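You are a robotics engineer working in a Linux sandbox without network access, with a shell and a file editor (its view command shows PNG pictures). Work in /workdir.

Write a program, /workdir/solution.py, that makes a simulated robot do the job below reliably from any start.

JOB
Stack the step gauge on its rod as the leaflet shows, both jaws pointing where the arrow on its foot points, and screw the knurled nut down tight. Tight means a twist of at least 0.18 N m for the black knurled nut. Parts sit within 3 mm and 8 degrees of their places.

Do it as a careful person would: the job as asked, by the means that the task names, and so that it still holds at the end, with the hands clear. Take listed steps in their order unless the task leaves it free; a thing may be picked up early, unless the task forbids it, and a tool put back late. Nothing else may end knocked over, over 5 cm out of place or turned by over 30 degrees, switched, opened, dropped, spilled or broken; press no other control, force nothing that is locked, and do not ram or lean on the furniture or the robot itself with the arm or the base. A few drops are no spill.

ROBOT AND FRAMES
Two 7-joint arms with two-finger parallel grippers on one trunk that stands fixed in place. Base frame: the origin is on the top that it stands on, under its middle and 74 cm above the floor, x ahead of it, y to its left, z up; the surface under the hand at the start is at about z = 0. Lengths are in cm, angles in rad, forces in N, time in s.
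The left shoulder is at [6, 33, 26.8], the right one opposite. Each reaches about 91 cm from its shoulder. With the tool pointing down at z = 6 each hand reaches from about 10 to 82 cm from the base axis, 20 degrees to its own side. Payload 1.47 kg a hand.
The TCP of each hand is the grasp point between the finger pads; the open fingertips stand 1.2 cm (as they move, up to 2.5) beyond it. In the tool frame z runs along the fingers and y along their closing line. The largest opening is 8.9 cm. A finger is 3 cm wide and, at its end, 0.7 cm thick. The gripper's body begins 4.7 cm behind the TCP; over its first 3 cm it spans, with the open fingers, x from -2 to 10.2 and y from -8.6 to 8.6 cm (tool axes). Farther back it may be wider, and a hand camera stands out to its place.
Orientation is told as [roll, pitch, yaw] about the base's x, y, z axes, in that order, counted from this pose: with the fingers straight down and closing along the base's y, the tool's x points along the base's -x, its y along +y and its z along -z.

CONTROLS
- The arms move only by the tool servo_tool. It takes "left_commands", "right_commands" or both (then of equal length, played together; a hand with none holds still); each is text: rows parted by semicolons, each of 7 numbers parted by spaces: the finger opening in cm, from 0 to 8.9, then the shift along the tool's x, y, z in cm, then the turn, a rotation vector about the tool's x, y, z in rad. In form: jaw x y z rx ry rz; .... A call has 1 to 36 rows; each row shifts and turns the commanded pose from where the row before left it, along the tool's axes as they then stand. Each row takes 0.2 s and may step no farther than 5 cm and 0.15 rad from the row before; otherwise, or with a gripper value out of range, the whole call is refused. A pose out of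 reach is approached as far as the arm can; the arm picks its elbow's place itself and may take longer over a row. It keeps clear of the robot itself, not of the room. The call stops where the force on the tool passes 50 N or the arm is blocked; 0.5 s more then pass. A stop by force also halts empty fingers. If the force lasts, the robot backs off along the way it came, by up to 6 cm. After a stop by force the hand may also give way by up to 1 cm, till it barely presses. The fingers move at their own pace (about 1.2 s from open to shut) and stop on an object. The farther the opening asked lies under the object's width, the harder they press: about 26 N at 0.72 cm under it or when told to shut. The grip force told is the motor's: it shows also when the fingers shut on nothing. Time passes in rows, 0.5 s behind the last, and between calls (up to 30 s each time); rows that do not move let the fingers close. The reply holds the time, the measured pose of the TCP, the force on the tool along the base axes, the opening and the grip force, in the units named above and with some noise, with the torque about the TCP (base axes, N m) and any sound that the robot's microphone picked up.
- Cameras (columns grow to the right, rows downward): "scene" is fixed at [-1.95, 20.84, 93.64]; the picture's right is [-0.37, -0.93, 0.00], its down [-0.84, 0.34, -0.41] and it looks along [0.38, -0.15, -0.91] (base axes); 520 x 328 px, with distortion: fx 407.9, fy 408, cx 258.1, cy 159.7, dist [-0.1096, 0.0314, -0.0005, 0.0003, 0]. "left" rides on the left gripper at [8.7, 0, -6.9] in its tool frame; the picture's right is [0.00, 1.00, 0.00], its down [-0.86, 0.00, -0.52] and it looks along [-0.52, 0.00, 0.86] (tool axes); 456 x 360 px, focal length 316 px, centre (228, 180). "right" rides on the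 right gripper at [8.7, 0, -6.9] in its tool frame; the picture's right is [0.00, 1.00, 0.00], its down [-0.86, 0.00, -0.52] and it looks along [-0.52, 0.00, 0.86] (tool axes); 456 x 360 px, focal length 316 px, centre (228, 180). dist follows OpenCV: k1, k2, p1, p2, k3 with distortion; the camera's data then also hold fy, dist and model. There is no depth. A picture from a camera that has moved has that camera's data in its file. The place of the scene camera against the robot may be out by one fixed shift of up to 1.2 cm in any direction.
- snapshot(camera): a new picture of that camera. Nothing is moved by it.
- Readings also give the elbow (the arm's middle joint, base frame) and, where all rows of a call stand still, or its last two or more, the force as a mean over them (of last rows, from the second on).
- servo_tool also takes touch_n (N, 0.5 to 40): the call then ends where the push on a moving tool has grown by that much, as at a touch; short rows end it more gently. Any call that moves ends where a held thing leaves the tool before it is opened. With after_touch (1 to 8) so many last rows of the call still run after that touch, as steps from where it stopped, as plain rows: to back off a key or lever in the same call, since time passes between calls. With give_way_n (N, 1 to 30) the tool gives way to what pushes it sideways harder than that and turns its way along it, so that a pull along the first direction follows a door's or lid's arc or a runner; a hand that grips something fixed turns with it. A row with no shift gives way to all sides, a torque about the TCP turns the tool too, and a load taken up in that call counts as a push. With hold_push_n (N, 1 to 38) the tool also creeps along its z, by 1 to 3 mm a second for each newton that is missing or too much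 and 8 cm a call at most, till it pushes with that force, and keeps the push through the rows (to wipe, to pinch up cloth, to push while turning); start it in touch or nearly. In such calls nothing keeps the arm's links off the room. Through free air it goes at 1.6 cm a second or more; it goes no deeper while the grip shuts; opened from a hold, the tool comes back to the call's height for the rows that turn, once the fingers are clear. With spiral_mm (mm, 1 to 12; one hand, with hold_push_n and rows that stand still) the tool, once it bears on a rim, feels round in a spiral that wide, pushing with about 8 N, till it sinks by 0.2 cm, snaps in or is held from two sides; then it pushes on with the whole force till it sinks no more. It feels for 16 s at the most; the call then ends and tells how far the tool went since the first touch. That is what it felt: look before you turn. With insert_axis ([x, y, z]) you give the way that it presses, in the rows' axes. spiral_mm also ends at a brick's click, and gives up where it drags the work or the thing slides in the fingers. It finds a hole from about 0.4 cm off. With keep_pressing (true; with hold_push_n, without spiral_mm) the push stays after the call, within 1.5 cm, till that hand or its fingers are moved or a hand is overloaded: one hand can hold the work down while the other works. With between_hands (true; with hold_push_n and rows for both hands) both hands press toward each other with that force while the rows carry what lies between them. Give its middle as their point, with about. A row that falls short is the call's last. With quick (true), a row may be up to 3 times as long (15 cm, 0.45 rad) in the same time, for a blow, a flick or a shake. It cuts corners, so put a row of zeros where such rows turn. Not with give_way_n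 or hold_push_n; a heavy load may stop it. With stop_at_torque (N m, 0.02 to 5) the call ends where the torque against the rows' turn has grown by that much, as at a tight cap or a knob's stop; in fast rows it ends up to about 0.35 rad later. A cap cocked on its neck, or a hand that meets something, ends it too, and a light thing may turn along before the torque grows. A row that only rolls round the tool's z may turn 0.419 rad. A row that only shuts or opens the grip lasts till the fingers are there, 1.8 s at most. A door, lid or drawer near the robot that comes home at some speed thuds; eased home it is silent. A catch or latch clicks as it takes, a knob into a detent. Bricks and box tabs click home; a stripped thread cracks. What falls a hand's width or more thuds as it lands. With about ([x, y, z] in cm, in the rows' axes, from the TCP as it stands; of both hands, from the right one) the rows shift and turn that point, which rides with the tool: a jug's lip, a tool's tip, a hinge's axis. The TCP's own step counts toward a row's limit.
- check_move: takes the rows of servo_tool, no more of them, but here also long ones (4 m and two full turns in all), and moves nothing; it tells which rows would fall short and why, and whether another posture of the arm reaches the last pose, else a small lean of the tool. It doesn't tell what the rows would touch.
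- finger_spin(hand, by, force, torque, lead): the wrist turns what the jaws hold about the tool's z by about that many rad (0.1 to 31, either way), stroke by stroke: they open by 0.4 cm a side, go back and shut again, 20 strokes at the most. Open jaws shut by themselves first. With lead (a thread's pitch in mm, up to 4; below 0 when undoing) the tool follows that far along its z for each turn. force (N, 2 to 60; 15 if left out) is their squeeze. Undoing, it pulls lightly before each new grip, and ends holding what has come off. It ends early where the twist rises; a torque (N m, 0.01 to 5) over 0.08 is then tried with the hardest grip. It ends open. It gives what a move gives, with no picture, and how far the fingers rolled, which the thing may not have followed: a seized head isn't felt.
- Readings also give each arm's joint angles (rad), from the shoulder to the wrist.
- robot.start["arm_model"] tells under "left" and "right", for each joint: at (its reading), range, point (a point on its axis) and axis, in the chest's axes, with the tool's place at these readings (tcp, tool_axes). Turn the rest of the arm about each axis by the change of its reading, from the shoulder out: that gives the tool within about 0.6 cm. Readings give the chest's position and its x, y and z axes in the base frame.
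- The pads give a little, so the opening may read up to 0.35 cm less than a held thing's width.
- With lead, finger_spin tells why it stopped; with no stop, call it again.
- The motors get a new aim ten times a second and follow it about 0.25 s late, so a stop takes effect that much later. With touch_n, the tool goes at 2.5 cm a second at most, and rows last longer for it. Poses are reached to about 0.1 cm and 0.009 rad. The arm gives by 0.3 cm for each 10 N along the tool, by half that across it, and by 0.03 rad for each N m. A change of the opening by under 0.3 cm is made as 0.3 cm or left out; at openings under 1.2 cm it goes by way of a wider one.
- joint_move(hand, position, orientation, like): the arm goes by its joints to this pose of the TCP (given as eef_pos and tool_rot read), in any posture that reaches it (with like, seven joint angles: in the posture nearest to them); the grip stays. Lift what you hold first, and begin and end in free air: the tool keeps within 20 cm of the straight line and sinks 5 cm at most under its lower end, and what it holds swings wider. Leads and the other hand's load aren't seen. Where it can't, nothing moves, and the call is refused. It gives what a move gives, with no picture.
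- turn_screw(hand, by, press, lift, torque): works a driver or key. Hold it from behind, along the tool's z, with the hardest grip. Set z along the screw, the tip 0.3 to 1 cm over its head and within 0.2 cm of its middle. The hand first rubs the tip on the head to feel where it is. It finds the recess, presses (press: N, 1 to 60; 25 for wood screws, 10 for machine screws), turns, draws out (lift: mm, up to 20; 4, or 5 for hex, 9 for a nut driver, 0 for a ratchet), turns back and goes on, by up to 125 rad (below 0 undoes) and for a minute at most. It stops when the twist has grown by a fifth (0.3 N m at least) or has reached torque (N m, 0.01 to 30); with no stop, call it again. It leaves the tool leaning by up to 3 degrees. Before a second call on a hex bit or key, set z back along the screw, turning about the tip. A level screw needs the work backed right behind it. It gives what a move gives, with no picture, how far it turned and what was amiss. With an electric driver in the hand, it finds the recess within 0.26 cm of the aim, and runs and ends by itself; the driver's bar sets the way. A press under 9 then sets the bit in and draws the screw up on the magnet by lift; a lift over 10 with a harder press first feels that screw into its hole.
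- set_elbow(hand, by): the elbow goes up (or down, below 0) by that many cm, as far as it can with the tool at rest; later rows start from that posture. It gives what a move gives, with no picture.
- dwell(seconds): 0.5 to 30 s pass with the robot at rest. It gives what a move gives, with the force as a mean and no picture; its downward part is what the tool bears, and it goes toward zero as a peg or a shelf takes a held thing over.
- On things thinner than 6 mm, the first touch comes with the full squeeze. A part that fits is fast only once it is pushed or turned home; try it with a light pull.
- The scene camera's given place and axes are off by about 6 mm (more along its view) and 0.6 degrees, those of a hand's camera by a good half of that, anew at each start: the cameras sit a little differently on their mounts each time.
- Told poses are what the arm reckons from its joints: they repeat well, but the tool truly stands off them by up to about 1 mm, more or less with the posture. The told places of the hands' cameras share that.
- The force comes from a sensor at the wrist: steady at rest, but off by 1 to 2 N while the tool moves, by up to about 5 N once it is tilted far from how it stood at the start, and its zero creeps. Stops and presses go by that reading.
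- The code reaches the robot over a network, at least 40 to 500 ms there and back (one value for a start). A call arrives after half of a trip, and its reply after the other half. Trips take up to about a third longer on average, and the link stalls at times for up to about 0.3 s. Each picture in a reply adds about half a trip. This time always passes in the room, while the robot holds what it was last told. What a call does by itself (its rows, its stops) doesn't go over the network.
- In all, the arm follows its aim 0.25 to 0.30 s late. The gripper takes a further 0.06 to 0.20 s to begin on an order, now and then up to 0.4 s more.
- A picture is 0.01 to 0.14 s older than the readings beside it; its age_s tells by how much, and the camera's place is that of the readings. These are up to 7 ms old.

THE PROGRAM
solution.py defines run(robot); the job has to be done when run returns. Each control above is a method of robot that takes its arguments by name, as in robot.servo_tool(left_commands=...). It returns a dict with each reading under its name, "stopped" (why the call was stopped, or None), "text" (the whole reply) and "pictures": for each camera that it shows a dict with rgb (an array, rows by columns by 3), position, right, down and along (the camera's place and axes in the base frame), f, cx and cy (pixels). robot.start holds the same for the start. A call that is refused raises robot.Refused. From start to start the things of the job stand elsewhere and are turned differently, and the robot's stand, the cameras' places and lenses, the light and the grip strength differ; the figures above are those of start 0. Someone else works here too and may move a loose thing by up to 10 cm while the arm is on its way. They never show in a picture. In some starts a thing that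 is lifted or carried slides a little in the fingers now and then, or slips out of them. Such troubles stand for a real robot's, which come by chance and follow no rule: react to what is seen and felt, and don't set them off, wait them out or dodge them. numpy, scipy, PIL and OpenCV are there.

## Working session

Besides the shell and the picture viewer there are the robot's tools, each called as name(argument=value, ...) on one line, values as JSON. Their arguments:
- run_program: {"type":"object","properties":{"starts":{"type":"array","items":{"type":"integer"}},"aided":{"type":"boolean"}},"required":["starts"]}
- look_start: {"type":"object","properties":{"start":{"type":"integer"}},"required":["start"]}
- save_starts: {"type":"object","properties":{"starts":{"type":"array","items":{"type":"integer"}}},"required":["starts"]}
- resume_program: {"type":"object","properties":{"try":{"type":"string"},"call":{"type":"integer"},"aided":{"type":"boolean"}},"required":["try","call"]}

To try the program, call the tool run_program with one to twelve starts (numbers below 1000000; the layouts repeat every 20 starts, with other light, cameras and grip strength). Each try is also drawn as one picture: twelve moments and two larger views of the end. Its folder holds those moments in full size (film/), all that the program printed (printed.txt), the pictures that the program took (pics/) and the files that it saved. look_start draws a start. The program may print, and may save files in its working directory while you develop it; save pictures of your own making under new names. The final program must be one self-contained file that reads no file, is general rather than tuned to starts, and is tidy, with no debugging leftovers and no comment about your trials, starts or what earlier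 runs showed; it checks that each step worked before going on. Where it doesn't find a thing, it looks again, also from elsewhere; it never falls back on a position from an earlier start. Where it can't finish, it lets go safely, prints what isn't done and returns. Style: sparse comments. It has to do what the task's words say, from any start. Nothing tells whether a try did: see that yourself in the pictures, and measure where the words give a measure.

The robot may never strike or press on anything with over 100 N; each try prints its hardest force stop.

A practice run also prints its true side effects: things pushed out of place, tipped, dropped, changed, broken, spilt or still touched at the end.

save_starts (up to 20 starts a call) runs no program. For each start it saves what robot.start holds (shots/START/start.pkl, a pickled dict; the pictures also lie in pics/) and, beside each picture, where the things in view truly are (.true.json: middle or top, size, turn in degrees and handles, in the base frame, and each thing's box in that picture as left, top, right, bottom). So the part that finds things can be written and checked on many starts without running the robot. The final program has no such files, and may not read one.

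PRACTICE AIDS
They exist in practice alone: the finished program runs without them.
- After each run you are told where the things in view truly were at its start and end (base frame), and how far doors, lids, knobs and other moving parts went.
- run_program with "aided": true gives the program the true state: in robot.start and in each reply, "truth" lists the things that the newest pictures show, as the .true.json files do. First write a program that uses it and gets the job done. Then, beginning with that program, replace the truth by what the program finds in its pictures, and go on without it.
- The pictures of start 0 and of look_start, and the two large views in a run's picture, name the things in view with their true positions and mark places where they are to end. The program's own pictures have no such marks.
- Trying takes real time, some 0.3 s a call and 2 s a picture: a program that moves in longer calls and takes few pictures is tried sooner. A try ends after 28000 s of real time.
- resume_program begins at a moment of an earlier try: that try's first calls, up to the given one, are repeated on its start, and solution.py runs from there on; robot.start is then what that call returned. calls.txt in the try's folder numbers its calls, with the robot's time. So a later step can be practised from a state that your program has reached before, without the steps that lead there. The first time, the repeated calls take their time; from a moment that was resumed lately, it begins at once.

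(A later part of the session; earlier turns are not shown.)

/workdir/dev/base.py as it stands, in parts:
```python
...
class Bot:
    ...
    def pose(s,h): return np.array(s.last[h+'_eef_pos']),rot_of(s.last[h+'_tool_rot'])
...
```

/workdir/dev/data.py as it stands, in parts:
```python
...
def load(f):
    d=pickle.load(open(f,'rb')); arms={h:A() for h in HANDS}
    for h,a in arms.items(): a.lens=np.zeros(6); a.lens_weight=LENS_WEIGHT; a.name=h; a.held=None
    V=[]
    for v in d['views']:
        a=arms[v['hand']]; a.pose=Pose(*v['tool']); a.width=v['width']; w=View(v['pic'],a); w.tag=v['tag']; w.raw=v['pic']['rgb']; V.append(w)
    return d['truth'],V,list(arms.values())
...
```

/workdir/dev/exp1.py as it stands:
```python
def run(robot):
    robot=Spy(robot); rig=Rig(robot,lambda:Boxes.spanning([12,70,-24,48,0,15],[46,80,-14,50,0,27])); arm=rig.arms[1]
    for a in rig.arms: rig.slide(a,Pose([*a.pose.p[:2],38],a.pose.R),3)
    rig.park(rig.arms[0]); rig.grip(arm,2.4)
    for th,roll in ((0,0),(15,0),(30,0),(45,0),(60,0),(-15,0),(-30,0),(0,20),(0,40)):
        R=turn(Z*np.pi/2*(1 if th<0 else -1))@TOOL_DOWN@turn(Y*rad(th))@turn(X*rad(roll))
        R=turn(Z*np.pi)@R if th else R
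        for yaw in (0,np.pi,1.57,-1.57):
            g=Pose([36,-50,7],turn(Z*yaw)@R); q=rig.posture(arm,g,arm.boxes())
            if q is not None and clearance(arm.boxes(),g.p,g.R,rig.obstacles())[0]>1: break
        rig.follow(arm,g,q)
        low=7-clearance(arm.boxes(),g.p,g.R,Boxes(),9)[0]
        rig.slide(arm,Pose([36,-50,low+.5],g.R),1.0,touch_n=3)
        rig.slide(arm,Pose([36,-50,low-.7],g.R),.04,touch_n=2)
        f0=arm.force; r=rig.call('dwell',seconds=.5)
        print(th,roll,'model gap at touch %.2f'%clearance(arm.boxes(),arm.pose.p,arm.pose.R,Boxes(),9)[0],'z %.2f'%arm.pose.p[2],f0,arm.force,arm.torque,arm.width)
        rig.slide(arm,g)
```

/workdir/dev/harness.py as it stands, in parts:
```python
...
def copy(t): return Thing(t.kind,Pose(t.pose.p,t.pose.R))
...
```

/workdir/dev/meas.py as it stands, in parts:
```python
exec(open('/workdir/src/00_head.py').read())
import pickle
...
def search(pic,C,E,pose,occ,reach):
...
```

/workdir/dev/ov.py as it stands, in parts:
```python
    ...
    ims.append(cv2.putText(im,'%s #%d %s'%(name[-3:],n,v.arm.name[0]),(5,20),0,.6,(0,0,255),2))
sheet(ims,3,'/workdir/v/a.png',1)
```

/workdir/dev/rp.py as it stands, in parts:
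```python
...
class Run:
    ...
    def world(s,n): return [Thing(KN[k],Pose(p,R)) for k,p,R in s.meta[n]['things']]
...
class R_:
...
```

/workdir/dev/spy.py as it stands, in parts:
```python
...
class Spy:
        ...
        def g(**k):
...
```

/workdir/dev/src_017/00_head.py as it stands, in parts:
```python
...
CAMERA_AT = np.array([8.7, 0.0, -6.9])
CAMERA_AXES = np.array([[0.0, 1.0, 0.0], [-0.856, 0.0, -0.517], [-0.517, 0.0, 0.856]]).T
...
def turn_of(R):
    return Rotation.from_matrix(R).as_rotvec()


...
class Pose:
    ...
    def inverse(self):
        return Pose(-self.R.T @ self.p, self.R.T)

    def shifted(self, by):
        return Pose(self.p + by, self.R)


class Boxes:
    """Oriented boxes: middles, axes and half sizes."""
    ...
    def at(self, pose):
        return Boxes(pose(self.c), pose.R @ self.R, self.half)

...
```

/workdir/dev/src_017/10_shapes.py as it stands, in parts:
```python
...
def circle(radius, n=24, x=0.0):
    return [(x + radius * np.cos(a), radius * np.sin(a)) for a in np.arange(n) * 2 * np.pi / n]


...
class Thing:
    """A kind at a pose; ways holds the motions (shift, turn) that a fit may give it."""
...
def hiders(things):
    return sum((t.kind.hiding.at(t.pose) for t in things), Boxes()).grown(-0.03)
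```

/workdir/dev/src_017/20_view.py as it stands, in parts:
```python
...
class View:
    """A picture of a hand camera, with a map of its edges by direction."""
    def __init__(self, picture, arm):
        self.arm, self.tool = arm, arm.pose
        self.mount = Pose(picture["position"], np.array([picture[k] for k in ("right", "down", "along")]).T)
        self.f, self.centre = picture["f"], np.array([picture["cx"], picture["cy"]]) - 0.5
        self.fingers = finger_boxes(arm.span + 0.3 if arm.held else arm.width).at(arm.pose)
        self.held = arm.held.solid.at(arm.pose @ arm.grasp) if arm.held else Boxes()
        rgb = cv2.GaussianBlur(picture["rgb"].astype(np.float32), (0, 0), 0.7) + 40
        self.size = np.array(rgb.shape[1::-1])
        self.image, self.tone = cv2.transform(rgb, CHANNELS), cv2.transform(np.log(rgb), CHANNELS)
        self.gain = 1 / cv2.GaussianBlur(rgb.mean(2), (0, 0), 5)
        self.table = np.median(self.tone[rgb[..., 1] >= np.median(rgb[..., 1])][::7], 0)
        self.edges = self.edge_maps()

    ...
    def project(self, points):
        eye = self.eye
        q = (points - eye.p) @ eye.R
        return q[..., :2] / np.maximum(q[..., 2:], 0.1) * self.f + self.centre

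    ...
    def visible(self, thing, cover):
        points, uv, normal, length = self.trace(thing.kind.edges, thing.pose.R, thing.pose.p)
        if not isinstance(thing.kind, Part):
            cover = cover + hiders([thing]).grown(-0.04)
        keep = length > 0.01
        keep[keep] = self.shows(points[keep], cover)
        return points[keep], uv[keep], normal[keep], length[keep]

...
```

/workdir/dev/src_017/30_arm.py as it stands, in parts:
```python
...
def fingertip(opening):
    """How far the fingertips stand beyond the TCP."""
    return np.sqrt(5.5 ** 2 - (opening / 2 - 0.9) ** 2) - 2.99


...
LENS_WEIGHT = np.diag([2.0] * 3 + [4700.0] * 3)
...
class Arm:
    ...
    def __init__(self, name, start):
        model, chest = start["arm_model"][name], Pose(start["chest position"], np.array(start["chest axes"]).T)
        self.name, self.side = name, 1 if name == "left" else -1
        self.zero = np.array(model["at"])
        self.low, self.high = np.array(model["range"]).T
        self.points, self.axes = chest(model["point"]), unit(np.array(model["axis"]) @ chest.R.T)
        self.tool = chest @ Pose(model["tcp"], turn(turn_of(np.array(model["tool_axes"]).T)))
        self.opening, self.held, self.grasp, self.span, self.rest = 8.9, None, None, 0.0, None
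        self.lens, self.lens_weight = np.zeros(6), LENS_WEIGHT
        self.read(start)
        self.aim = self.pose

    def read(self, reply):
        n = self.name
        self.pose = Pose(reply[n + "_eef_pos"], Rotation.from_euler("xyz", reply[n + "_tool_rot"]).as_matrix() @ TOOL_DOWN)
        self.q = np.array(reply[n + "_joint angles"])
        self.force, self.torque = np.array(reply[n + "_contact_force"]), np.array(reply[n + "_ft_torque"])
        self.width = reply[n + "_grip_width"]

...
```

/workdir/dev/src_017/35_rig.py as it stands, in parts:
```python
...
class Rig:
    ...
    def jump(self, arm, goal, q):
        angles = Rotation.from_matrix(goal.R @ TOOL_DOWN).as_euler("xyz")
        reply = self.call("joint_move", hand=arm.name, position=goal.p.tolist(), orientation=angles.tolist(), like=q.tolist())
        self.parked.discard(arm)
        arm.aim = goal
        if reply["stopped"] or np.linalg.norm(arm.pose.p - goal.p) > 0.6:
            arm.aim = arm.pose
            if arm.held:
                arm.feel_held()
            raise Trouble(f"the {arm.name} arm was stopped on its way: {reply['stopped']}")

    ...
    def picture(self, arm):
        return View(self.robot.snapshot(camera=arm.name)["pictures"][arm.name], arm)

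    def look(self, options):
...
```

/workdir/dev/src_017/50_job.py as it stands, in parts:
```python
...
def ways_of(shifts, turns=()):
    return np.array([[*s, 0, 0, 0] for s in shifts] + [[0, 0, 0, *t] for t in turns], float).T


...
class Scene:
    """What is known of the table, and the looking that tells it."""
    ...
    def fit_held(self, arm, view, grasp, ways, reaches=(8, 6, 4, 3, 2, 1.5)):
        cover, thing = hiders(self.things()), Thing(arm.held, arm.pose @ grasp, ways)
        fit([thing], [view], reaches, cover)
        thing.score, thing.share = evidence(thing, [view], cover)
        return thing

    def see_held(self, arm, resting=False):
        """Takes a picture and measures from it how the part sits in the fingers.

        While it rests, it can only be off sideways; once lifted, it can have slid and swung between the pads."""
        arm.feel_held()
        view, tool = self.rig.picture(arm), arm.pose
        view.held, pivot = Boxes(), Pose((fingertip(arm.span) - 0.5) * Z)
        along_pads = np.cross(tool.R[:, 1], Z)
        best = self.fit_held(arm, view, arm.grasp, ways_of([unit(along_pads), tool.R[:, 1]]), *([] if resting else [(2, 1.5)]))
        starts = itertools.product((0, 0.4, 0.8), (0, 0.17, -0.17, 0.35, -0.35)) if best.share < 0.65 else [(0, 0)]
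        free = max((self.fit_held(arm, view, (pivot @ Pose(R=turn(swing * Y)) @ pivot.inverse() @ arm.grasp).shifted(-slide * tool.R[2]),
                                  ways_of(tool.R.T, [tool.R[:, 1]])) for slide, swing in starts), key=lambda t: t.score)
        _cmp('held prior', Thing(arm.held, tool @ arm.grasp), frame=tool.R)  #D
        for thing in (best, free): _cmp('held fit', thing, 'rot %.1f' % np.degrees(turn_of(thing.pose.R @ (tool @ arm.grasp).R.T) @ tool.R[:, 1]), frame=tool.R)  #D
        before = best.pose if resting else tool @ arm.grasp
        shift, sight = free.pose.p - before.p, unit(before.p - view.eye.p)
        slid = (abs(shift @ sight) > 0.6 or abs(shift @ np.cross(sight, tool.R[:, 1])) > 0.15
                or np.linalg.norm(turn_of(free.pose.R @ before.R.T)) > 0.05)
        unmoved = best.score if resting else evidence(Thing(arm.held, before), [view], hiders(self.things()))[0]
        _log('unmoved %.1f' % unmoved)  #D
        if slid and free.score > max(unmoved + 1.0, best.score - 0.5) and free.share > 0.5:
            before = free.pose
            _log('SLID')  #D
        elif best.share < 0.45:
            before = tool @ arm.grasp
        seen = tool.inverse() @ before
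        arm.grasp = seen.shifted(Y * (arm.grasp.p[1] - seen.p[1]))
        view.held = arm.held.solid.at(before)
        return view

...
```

```bash
cd /workdir; export OMP_NUM_THREADS=1 OPENBLAS_NUM_THREADS=1; cat > /tmp/t12.py <<'E'
exec(open('/workdir/dev/rp.py').read())
r=Run('017_start217')
L={int(m[1]):m[0] for m in re.finditer(r'#(\d+) \d+s .*',r.log)}
for n,f in list(zip(r.ns,r.fs))[14:60]:
    j=json.load(open(f[:-3]+'json')); m=r.meta[n]
    cam=Pose(j['position'],np.array([j[k] for k in ('right','down','along')]).T); T=Pose(*m['tool'])
    t2=cam@Pose(CAMERA_AT,CAMERA_AXES).inverse()
    print(n,f.split('_')[-1][0],(t2.p-T.p).round(2),np.degrees(turn_of(t2.R@T.R.T)).round(2),L.get(n-1,'')[:75],'| next',L.get(n+1,'')[10:48])
E
python3 /tmp/t12.py; grep -n "snapshot" -A6 dev/exp1.py | head -20
```

```text
43 l [ 0.1  -0.    0.02] [-0.04 -0.04 -0.09] #42 109s joint l [30.92, 17.36, 9.47] [0.005, 0.019, 0.218] F [0.0, 0.1, 0. | next oint l [30.88, 17.39, 9.43] [-0.002, 0
45 l [ 0.09  0.06 -0.  ] [ 0.03  0.06 -0.14] #44 112s joint l [30.88, 17.39, 9.43] [-0.002, 0.016, 1.794] F [-0.1, 0.2,  | next ervo l [30.88, 17.39, 9.42] [0.0, 0.01
48 l [ 0.1  -0.02  0.  ] [ 0.02 -0.05 -0.12] #47 124s joint l [31.59, 16.06, 10.88] [0.003, 0.352, -1.072] F [-0.2, 0.0, | next ervo l [31.55, 16.11, 10.87] [0.003, 0
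52 l [ 0.07 -0.05  0.  ] [-0.07 -0.03 -0.11] #51 130s servo l [31.58, 16.06, 4.8] [-0.004, 0.353, -1.084] F [0.3, 0.6, 0 | next ervo l [31.59, 16.04, 10.81] [-0.005, 
54 l [ 0.07 -0.02  0.  ] [-0.06 -0.   -0.  ] #53 132s servo l [31.59, 16.04, 10.81] [-0.005, 0.351, -1.086] F [-0.4, 0.0 | next oint l [35.3, 11.71, 23.01] [-0.002, 0
57 l [ 0.06 -0.05 -0.01] [-0.04 -0.05 -0.11] #56 136s joint l [34.85, -0.3, 20.12] [0.0, 0.346, -1.447] F [0.0, 0.1, -0. | next ervo l [34.87, -0.31, 18.62] [0.0, 0.3
59 l [ 0.06 -0.04  0.01] [-0.03 -0.03 -0.1 ] #58 138s servo l [34.87, -0.31, 18.62] [0.0, 0.346, -1.447] F [0.0, 0.1, -1 | next ervo l [34.88, -0.3, 18.18] [0.0, 0.34
86 l [ 0.1  -0.01  0.  ] [-0.05 -0.04 -0.1 ] #85 165s servo l [34.85, -0.26, 5.19] [0.002, 0.35, -1.445] F [-0.8, 1.0, 2 | next ervo l [34.87, -0.23, 5.07] [0.002, 0.
89 l [ 0.09 -0.03  0.  ] [-0.09 -0.03 -0.03] #88 169s servo l [34.86, -0.27, 20.0] [0.002, 0.349, -1.447] F [0.1, -0.1,  | next ervo l [34.87, -0.28, 19.99] [0.002, 0
96 r [-0.11 -0.09 -0.02] [ 0.04 -0.01 -0.06] #95 182s joint r [28.98, -11.95, 9.51] [-0.003, 0.017, -1.615] F [0.6, -0.1 | next oint r [29.0, -11.86, 9.47] [0.002, 0.
98 r [-0.04 -0.05  0.01] [-0.02 -0.02 -0.09] #97 185s joint r [29.0, -11.86, 9.47] [0.002, 0.016, -0.043] F [0.3, -0.2,  | next ervo r [29.01, -11.85, 9.47] [0.002, 0
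101 r [-0.06 -0.11  0.05] [ 0.03 -0.06 -0.04] #100 190s joint r [30.18, -13.02, 10.51] [-0.002, 0.0, -0.785] F [0.1, -0.3 | next servo r [30.16, -13.01, 10.51] [-0.002
105 r [-0.06 -0.09  0.01] [-0.08 -0.05 -0.09] #104 196s servo r [30.17, -13.05, 4.47] [-0.002, 0.0, -0.782] F [0.3, 0.0,  | next servo r [30.16, -13.09, 10.53] [-0.002
107 r [-0.05 -0.07  0.01] [-0.05 -0.05 -0.1 ] #106 198s servo r [30.16, -13.09, 10.53] [-0.002, 0.0, -0.782] F [0.3, -0.1 | next joint r [30.61, -8.91, 20.49] [-0.003,
110 r [-0.13 -0.05  0.04] [-0.04 -0.01 -0.03] #109 204s joint r [31.05, 0.92, 19.71] [0.0, -0.002, -3.018] F [0.2, 0.2, - | next servo r [31.06, 0.89, 18.34] [0.0, -0.
112 r [-0.12 -0.03  0.03] [-0.06 -0.   -0.12] #111 205s servo r [31.06, 0.89, 18.34] [0.0, -0.002, -3.016] F [0.3, -0.3,  | next servo r [31.06, 0.91, 17.82] [0.0, -0.
144 r [-0.1  -0.04  0.01] [-0.08  0.02 -0.09] #143 235s servo r [31.04, 0.84, 7.87] [-0.002, 0.002, -3.016] F [0.5, 0.3,  | next servo r [31.02, 0.84, 7.67] [-0.001, 0
147 r [-0.08 -0.05  0.01] [ 0.   -0.07 -0.14] #146 239s servo r [31.06, 0.88, 19.61] [-0.001, 0.001, -3.024] F [0.3, -0.3 | next servo r [31.07, 0.89, 19.6] [-0.001, 0
154 l [0.11 0.04 0.02] [-0.05 -0.09 -0.07] #153 250s joint l [38.05, 28.33, 9.46] [0.0, 0.023, 0.639] F [-0.1, 0.4, 0. | next joint l [37.98, 28.31, 9.48] [-0.002, 
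156 l [ 0.06  0.04 -0.01] [ 0.01 -0.01 -0.1 ] #155 252s joint l [37.98, 28.31, 9.48] [-0.002, 0.019, 2.212] F [0.0, 0.2,  | next servo l [37.98, 28.31, 9.48] [-0.002, 
160 l [ 0.02 -0.    0.01] [-0.07 -0.06 -0.09] #159 261s joint l [39.64, 29.25, 9.13] [-0.004, -0.524, -2.597] F [0.1, 0.1 | next servo l [39.59, 29.21, 9.16] [-0.002, 
164 l [0.05 0.02 0.01] [-0.05  0.01 -0.08] #163 268s servo l [39.57, 29.26, 3.11] [-0.002, -0.522, -2.599] F [0.0, 0.1 | next servo l [39.61, 29.23, 9.11] [-0.002, 
166 l [0.06 0.03 0.05] [-0.03 -0.01 -0.09] #165 270s servo l [39.61, 29.23, 9.11] [-0.002, -0.522, -2.599] F [0.0, 0.2 | next joint l [31.25, 37.84, 22.97] [0.0, -0
170 l [ 0.03 -0.01 -0.02] [-0.06 -0.01 -0.1 ] #169 276s joint l [42.74, 40.53, 9.05] [0.0, 0.869, -2.075] F [0.5, 0.2, -0 | next servo l [42.71, 40.54, 3.98] [0.0, 0.8
178 l [0.1  0.02 0.01] [-0.01 -0.04  0.01] #177 294s joint l [43.52, 41.97, 9.5] [-0.002, 0.019, 1.022] F [-0.2, 0.2,  | next joint l [43.46, 42.0, 9.45] [0.0, 0.01
180 l [ 0.03  0.06 -0.01] [-0.07 -0.03 -0.11] #179 297s joint l [43.46, 42.0, 9.45] [0.0, 0.014, 2.59] F [0.0, 0.4, 0.1]  | next servo l [43.46, 42.0, 9.44] [0.0, 0.01
183 l [ 0.1   0.08 -0.02] [ 0.03  0.04 -0.01] #182 305s joint l [44.52, 42.76, 9.13] [0.052, 0.293, 1.078] F [-0.2, 0.1,  | next servo l [44.47, 42.8, 9.19] [0.019, 0.
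187 l [ 0.11  0.02 -0.  ] [-0.04 -0.03 -0.11] #186 312s servo l [44.21, 42.82, 3.23] [0.019, 0.237, 1.06] F [0.1, 0.1, 0. | next servo l [44.47, 42.75, 9.22] [0.019, 0
189 l [ 0.09  0.03 -0.01] [-0.06 -0.03 -0.12] #188 314s servo l [44.47, 42.75, 9.22] [0.019, 0.237, 1.06] F [0.0, 0.3, -0 | next joint l [44.52, 42.68, 23.05] [0.019, 
193 l [ 0.06 -0.05 -0.01] [-0.05  0.04 -0.03] #192 323s joint l [34.88, -0.05, 20.6] [0.0, 0.384, -1.449] F [0.2, 0.0, -0 | next servo l [34.85, -0.06, 21.66] [0.0, 0.
196 l [ 0.05 -0.03 -0.  ] [-0.05  0.02 -0.14] #195 325s servo r [23.99, -59.99, 36.02] [0.002, 0.003, -2.604] F [0.2, -0. | next joint r [23.99, -59.99, 36.02] [0.002,
200 l [0.09 0.03 0.02] [-0.03 -0.06 -0.09] #199 333s joint l [20.51, -9.86, 9.29] [0.0, 0.176, 0.551] F [0.0, 0.2, -0. | next servo l [20.58, -9.81, 4.33] [0.0, 0.1
211 r [-0.08 -0.08  0.02] [-0.    0.06 -0.07] #210 356s joint r [19.53, -10.57, 9.41] [0.004, 0.016, -1.325] F [0.1, -0.7 | next joint r [19.52, -10.44, 9.43] [0.0, 0.
213 r [-0.06 -0.08  0.02] [-0.01 -0.03 -0.13] #212 358s joint r [19.52, -10.44, 9.43] [0.0, 0.016, 0.246] F [0.0, -0.5, - | next servo r [19.52, -10.44, 9.42] [0.0, 0.
216 r [-0.01 -0.02  0.02] [ 0.04 -0.01 -0.12] #215 364s joint r [20.72, -9.48, 9.13] [-0.053, 0.393, 0.497] F [-0.4, -0.8 | next servo r [20.69, -9.48, 9.16] [-0.003, 
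220 r [-0.03 -0.05  0.01] [-0.02 -0.03 -0.06] #219 371s servo r [20.84, -9.74, 3.01] [-0.003, 0.349, 0.543] F [-0.4, -0.4 | next servo r [20.69, -9.44, 9.08] [-0.003, 
222 r [-0.04 -0.09 -0.01] [-0.02 -0.06 -0.06] #221 373s servo r [20.69, -9.44, 9.08] [-0.003, 0.349, 0.543] F [-0.3, -0.5 | next joint r [29.92, -8.2, 20.54] [0.0, -0.
225 r [-0.08 -0.08  0.  ] [ 0.    0.05 -0.05] #224 377s joint r [34.85, -0.23, 20.15] [0.0, 0.345, -1.449] F [-0.4, -0.4, | next servo r [34.82, -0.26, 18.69] [-0.002,
227 r [-0.07 -0.08 -0.  ] [-0.01 -0.03 -0.12] #226 378s servo r [34.82, -0.26, 18.69] [-0.002, 0.345, -1.447] F [-0.5, -0 | next servo r [34.82, -0.24, 18.15] [-0.002,
253 r [-0.1  -0.11  0.01] [-0.05  0.01 -0.08] #252 403s servo r [34.84, -0.15, 9.21] [-0.002, 0.349, -1.447] F [-1.4, -1. | next servo r [34.84, -0.16, 9.21] [-0.002, 
256 r [-0.08 -0.13  0.01] [-0.07  0.01 -0.01] #255 408s servo r [34.77, -0.29, 19.99] [0.0, 0.347, -1.449] F [0.1, -0.4,  | next servo r [34.78, -0.27, 19.97] [-0.002,
263 l [ 0.12 -0.01  0.03] [-0.09 -0.09 -0.05] #262 420s joint l [24.34, 15.0, 9.39] [0.005, 0.018, 0.003] F [0.0, 0.4, -0 | next joint l [24.29, 15.05, 9.48] [0.0, 0.0
265 l [ 0.1   0.05 -0.  ] [ 0.03 -0.05 -0.08] #264 423s joint l [24.29, 15.05, 9.48] [0.0, 0.016, 1.574] F [0.0, 0.1, 0.2 | next servo l [24.29, 15.05, 9.47] [0.0, 0.0
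268 l [ 0.09 -0.02  0.03] [ 0.03  0.01 -0.09] #267 430s joint l [24.51, 14.4, 10.5] [-0.004, -0.004, -1.22] F [0.2, 0.4,  | next servo l [24.52, 14.41, 10.51] [-0.004,
272 l [ 0.07 -0.02  0.05] [-0.05  0.02 -0.16] #271 436s servo l [24.56, 14.43, 4.52] [-0.003, -0.002, -1.209] F [0.0, 0.2 | next servo l [24.53, 14.44, 10.58] [-0.003,
274 l [ 0.03 -0.02  0.01] [ 0.04  0.05 -0.16] #273 438s servo l [24.53, 14.44, 10.58] [-0.003, -0.004, -1.209] F [0.2, 0. | next joint l [24.52, 14.49, 23.03] [-0.002,
```

```bash
cd /workdir; export OMP_NUM_THREADS=1 OPENBLAS_NUM_THREADS=1; python3 - <<'E'
p='src/00_head.py'; s=open(p).read()
open(p,'w').write(s)
p='src/20_view.py'; s=open(p).read()
s=s.replace('''        self.arm, self.tool = arm, arm.pose
        self.mount = Pose(picture["position"], np.array([picture[k] for k in ("right", "down", "along")]).T)
''','''        self.mount = Pose(picture["position"], np.array([picture[k] for k in ("right", "down", "along")]).T)
        self.arm, self.tool = arm, self.mount @ Pose(CAMERA_AT, CAMERA_AXES).inverse()
''')
s=s.replace("arm.width).at(arm.pose)","arm.width).at(self.tool)").replace("arm.held.solid.at(arm.pose @ arm.grasp)","arm.held.solid.at(self.tool @ arm.grasp)")
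open(p,'w').write(s)
p='src/30_arm.py'; s=open(p).read()
s=s.replace("        self.lens, self.lens_weight = np.zeros(6), LENS_WEIGHT\n","        self.lens, self.lens_weight, self.offset = np.zeros(6), LENS_WEIGHT, np.zeros(3)\n")
s=s.replace('''        self.pose = Pose(reply[n + "_eef_pos"], Rotation''','''        self.pose = Pose(reply[n + "_eef_pos"] + self.offset, Rotation''')
open(p,'w').write(s)
p='src/35_rig.py'; s=open(p).read()
s=s.replace('''position=goal.p.tolist(), orientation=angles.tolist(), like=q.tolist())''','''position=(goal.p - arm.offset).tolist(),
                          orientation=angles.tolist(), like=q.tolist())''')
s=s.replace('''        return View(self.robot.snapshot(camera=arm.name)["pictures"][arm.name], arm)
''','''        """Takes a picture, and keeps the arm's readings in line with the place that is told for its camera."""
        view = View(self.robot.snapshot(camera=arm.name)["pictures"][arm.name], arm)
        drift = np.clip(view.tool.p - arm.pose.p, -0.2, 0.2) / 2
        arm.offset, arm.pose, arm.aim = arm.offset + drift, arm.pose.shifted(drift), arm.aim.shifted(drift)
        return view
''')
open(p,'w').write(s)
p='src/50_job.py'; s=open(p).read()
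s=s.replace("Thing(arm.held, arm.pose @ grasp, ways)","Thing(arm.held, view.tool @ grasp, ways)")
s=s.replace('''        view, tool = self.rig.picture(arm), arm.pose
        view.held, pivot = Boxes(), Pose((fingertip(arm.span) - 0.5) * Z)
''','''        view = self.rig.picture(arm)
        view.held, tool, pivot = Boxes(), view.tool, Pose((fingertip(arm.span) - 0.5) * Z)
''')
open(p,'w').write(s)
E
cat > dev/t_held.py <<'E'
# replay of see_held against the truth: t_held.py RUN...
exec(open('/workdir/dev/rp.py').read())
import collections
_cmp=lambda *a,**k:None
EV=[]
def _log(*a): EV.append(a)
def truth_of(v,part,p):
    w={'30':'tall','20':'white','15':'short','10':'carbide'}.get(part.name[:2],part.name)
    c=[t for t in (v.truth or []) if w in t['name']]
    return min(c,key=lambda t:np.linalg.norm(p-t['centre'])) if c else None
rows=[]
for name in sys.argv[1:]:
  r=Run(name); grasp=None; sc=Scene.__new__(Scene); sc.rig=R_(); seq=0; keep={}
  for n in r.ns:
    m=r.meta[n]
    if not m['held']: grasp=None; continue
    if not re.search(r'#%d snapshot \w+\nheld prior'%n,r.log): continue
    v=r.view(n); a=v.arm; resting=grasp is None or np.abs(m['grasp'][0]-0).sum()<0 
    if not resting: a.grasp=grasp
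    else: seq=n
    a.feel_held=lambda:None; W=r.world(n); sc.things=lambda but=None:W; sc.rig.picture=lambda arm:v; del EV[:]
    old=v.tool@a.grasp; sc.see_held(a,resting); grasp=a.grasp
    t=Thing(a.held,v.tool@grasp); g=truth_of(v,a.held,t.middle)
    if not g: continue
    gt=g['tilt'] if a.held.hub else min(g['tilt'],180-g['tilt'])
    e=(t.middle-g['centre'])@v.tool.R; et=np.degrees(t.tilt)-gt; o=Thing(a.held,old); e0=(o.middle-g['centre'])@v.tool.R; et0=np.degrees(o.tilt)-gt
    rows.append(dict(run=name,n=n,seq=seq,part=a.held.name,rest=resting,e=e,et=et,e0=e0,et0=et0,slid=('SLID',) in EV,ev=[x for x in EV if x[0]=='DBG']))
pickle.dump(rows,open('/tmp/held_%s.pkl'%os.environ.get('TAG','0'),'wb'))
E
cat > dev/t_held2.py <<'E'
import pickle,sys,numpy as np
np.set_printoptions(precision=2,suppress=True,linewidth=200,legacy='1.25')
rows=pickle.load(open('/tmp/held_a.pkl','rb'))+pickle.load(open('/tmp/held_b.pkl','rb'))
E=np.array([[*r['e'],r['et']] for r in rows]); print(len(rows),'rms',np.sqrt((E**2).mean(0)),'slid',sum(r['slid'] for r in rows),'bad x',(abs(E[:,0])>.2).sum(),'z',(abs(E[:,2])>.22).sum(),'tilt',(abs(E[:,3])>2.5).sum())
if len(sys.argv)>1:
  for r in rows:
    bad=abs(r['e'][0])>.2 or abs(r['e'][2])>.22 or abs(r['et'])>2.5
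    if r['slid'] or bad: print(r['run'][-3:],r['n'],r['part'][:5],'R' if r['rest'] else ' ','S' if r['slid'] else ' ','!' if bad else ' ','was',r['e0'][::2],'%.0f'%r['et0'],'now',r['e'][::2],'%.0f'%r['et'],*[y for x in r['ev'] for y in x[1:]])
E
cat > dev/t_held.sh <<'E'
export OMP_NUM_THREADS=1 OPENBLAS_NUM_THREADS=1
R=($(ls -d runs/${RUNS:-017}* | xargs -n1 basename)); n=${#R[@]}
TAG=a python3 dev/t_held.py ${R[@]:0:$((n/2))} & TAG=b python3 dev/t_held.py ${R[@]:$((n/2))}; wait; python3 dev/t_held2.py $1
E
time bash dev/t_held.sh v
```

```text
501 rms [0.11 0.06 0.07 1.1 ] slid 28 bad x 26 z 10 tilt 25
209 53 30 mm R S ! was [-0.12  0.02] -0 now [0.   0.16] -5
209 55 30 mm     ! was [0.06 0.18] -5 now [0.06 0.18] -5
209 59 30 mm     ! was [-0.04  0.14] -5 now [-0.04  0.14] -5
209 83 30 mm   S   was [ 0.03 -0.09] -4 now [ 0.05 -0.01] 0
209 342 jaw     ! was [0.23 0.03] 0 now [0.23 0.03] 0
209 543 nut R   ! was [ 0.12 -0.03] 0 now [ 0.22 -0.04] 0
209 571 nut     ! was [ 0.24 -0.06] 0 now [ 0.24 -0.06] 0
210 248 10 mm   S   was [ 0.05 -0.09] -6 now [-0.04  0.03] -1
210 322 jaw   S   was [ 0.06 -0.31] -4 now [0.07 0.02] 1
210 344 jaw   S   was [ 0.11 -0.04] -4 now [-0.    0.21] -1
210 459 15 mm   S   was [-0.01 -0.24] -1 now [-0.04  0.06] 1
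210 537 colla   S ! was [0.14 0.01] 0 now [0.07 0.09] 3
210 539 colla     ! was [0.09 0.08] -3 now [0.09 0.08] -3
210 579 nut R   ! was [ 0.14 -0.11] 0 now [ 0.46 -0.3 ] 0
210 581 nut     ! was [ 0.41 -0.36] -0 now [ 0.41 -0.36] 0
210 585 nut     ! was [ 0.36 -0.34] -0 now [ 0.36 -0.34] -0
211 249 20 mm   S   was [ 0.02 -0.14] -6 now [0.05 0.  ] 1
212 173 20 mm   S ! was [0.12 0.03] 0 now [-0.27  0.32] 3
212 176 20 mm   S   was [-0.32  0.34] -3 now [-0.01  0.08] 2
212 222 10 mm R   ! was [-0.03  0.07] -4 now [0.  0.1] -4
212 224 10 mm     ! was [0.   0.07] -4 now [0.   0.07] -4
212 229 10 mm   S   was [0.06 0.02] 2 now [0.02 0.07] -2
212 389 colla R   ! was [ 0.1  -0.01] -0 now [ 0.26 -0.01] -0
212 391 colla     ! was [ 0.21 -0.08] -0 now [ 0.21 -0.08] -0
212 412 colla R   ! was [ 0.16 -0.01] 0 now [ 0.22 -0.01] 0
212 418 colla   S   was [0.1  0.21] 0 now [-0.01  0.06] 1
214 54 30 mm   S ! was [0.16 0.04] 1 now [-0.05  0.12] 4
214 58 30 mm   S   was [-0.11 -0.13] -5 now [0.11 0.03] 1
214 116 jaw   S ! was [-0.12 -0.01] 0 now [0.23 0.18] 8
214 224 20 mm   S ! was [0.16 0.13] 0 now [0.05 0.14] 5
214 353 jaw     ! was [0.09 0.2 ] 3 now [0.09 0.2 ] 3
214 356 jaw     ! was [0.18 0.26] -3 now [0.18 0.26] -3
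214 358 jaw     ! was [0.16 0.25] -3 now [0.16 0.25] -3
214 434 15 mm   S   was [-0.02 -0.09] -6 now [-0.11  0.12] -1
215 60 30 mm     ! was [ 0.23 -0.08] 0 now [ 0.23 -0.08] 0
217 164 20 mm R   ! was [ 0.07 -0.05] -0 now [ 0.36 -0.22] -0
217 166 20 mm     ! was [ 0.3  -0.23] -0 now [ 0.3  -0.23] -0
217 170 20 mm     ! was [ 0.3  -0.17] 0 now [ 0.3  -0.17] 0
217 187 20 mm R   ! was [-0.15 -0.19] 6 now [ 0.07 -0.14] 6
217 189 20 mm   S   was [ 0.09 -0.11] 6 now [0.1  0.06] 2
217 272 10 mm R   ! was [-0.07 -0.05] 0 now [ 0.2  -0.05] 0
217 562 15 mm     ! was [ 0.21 -0.  ] 0 now [ 0.21 -0.  ] 0
217 638 colla     ! was [-0.08  0.23] -1 now [-0.08  0.23] -1
217 692 colla   S ! was [-0.14  0.02] 1 now [-0.   -0.12] 3
217 694 colla     ! was [ 0.14 -0.18] 3 now [ 0.14 -0.18] 3
217 720 colla   S ! was [-0.04 -0.03] 0 now [ 0.12 -0.19] 3
217 722 colla     ! was [ 0.05 -0.12] 3 now [ 0.05 -0.12] 3
217 748 colla   S ! was [-0.1  -0.03] 0 now [ 0.04 -0.18] 3
217 750 colla     ! was [ 0.18 -0.16] 3 now [ 0.18 -0.16] 3
217 835 nut   S   was [ 0.03 -0.42] 2 now [-0.08  0.04] -1
217 876 nut   S ! was [-0.07 -0.02] 0 now [-0.04 -0.05] 3
217 878 nut     ! was [-0.06 -0.05] -3 now [-0.06 -0.05] -3
218 228 20 mm   S ! was [0.06 0.06] 1 now [-0.12  0.15] 5
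218 231 20 mm   S   was [-0.19  0.11] -4 now [ 0.08 -0.11] -1
218 307 10 mm     ! was [ 0.2  -0.06] 0 now [ 0.2  -0.06] 0
227 127 jaw R   ! was [ 0.16 -0.04] 0 now [ 0.27 -0.04] 0
227 129 jaw     ! was [ 0.32 -0.05] 1 now [ 0.32 -0.05] 1
227 133 jaw     ! was [0.22 0.01] 1 now [0.22 0.01] 1
227 135 jaw     ! was [0.23 0.05] 1 now [0.23 0.05] 1
227 529 nut R   ! was [ 0.22 -0.02] 0 now [ 0.25 -0.02] 0
227 531 nut     ! was [ 0.21 -0.01] 0 now [ 0.21 -0.01] 0
228 58 30 mm   S   was [-0.12 -0.17] -8 now [-0.06 -0.06] -0
228 216 20 mm R   ! was [ 0.07 -0.  ] 0 now [ 0.23 -0.01] 0
228 326 jaw     ! was [ 0.2  -0.24] -2 now [ 0.2  -0.24] -2
228 350 jaw   S   was [ 0.03 -0.08] -4 now [ 0.09 -0.03] -0
228 569 nut R   ! was [-0.11 -0.1 ] 3 now [ 0.03 -0.03] 3
228 571 nut   S   was [ 0.07 -0.06] 3 now [ 0.11 -0.08] -2
real	0m20.508s
user	0m38.328s
sys	0m0.726s
```

```bash
cd /workdir; export OMP_NUM_THREADS=1 OPENBLAS_NUM_THREADS=1; cat > dev/ov_held.py <<'E'
exec(open('/workdir/dev/rp.py').read())
_cmp=lambda *a,**k:None
tiles=[]
for spec in sys.argv[1:]:
    name,n=spec.split(':'); n=int(n); r=Run(name if '_' in name else '017_start'+name); v=r.view(n); a=v.arm
    sc=Scene.__new__(Scene); sc.rig=R_(); a.feel_held=lambda:None; W=r.world(n); sc.things=lambda but=None:W; sc.rig.picture=lambda arm:v
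    old=Thing(a.held,v.tool@a.grasp); v.held=Boxes()
    free=sc.fit_held(a,v,a.grasp,ways_of(v.tool.R.T,[v.tool.R[:,1]]))
    c=v.project(old.middle).astype(int); K=3; h=62
    x0,y0=np.clip(c-h,0,v.size-2*h); im=cv2.resize(v.raw[y0:y0+2*h,x0:x0+2*h],None,fx=K,fy=K,interpolation=cv2.INTER_CUBIC)[...,::-1].copy()
    for t,col in((old,(0,200,0)),(free,(0,0,255))):
        for u in v.visible(t,hiders(W))[1]: cv2.circle(im,tuple((((u-[x0,y0])+.5)*K).astype(int).tolist()),1,col,-1)
    cv2.putText(im,spec+' %.1f'%np.degrees(turn_of(free.pose.R@old.pose.R.T)@v.tool.R[:,1]),(4,14),0,.5,(255,0,0),1); tiles.append(im)
while len(tiles)%4: tiles.append(tiles[0]*0)
cv2.imwrite('/workdir/v/a.png',np.vstack([np.hstack(tiles[i:i+4]) for i in range(0,len(tiles),4)]))
E
python3 dev/ov_held.py 209:53 212:173 214:54 214:116 214:224 218:228 217:692 217:876
```

```text
(no output)
```

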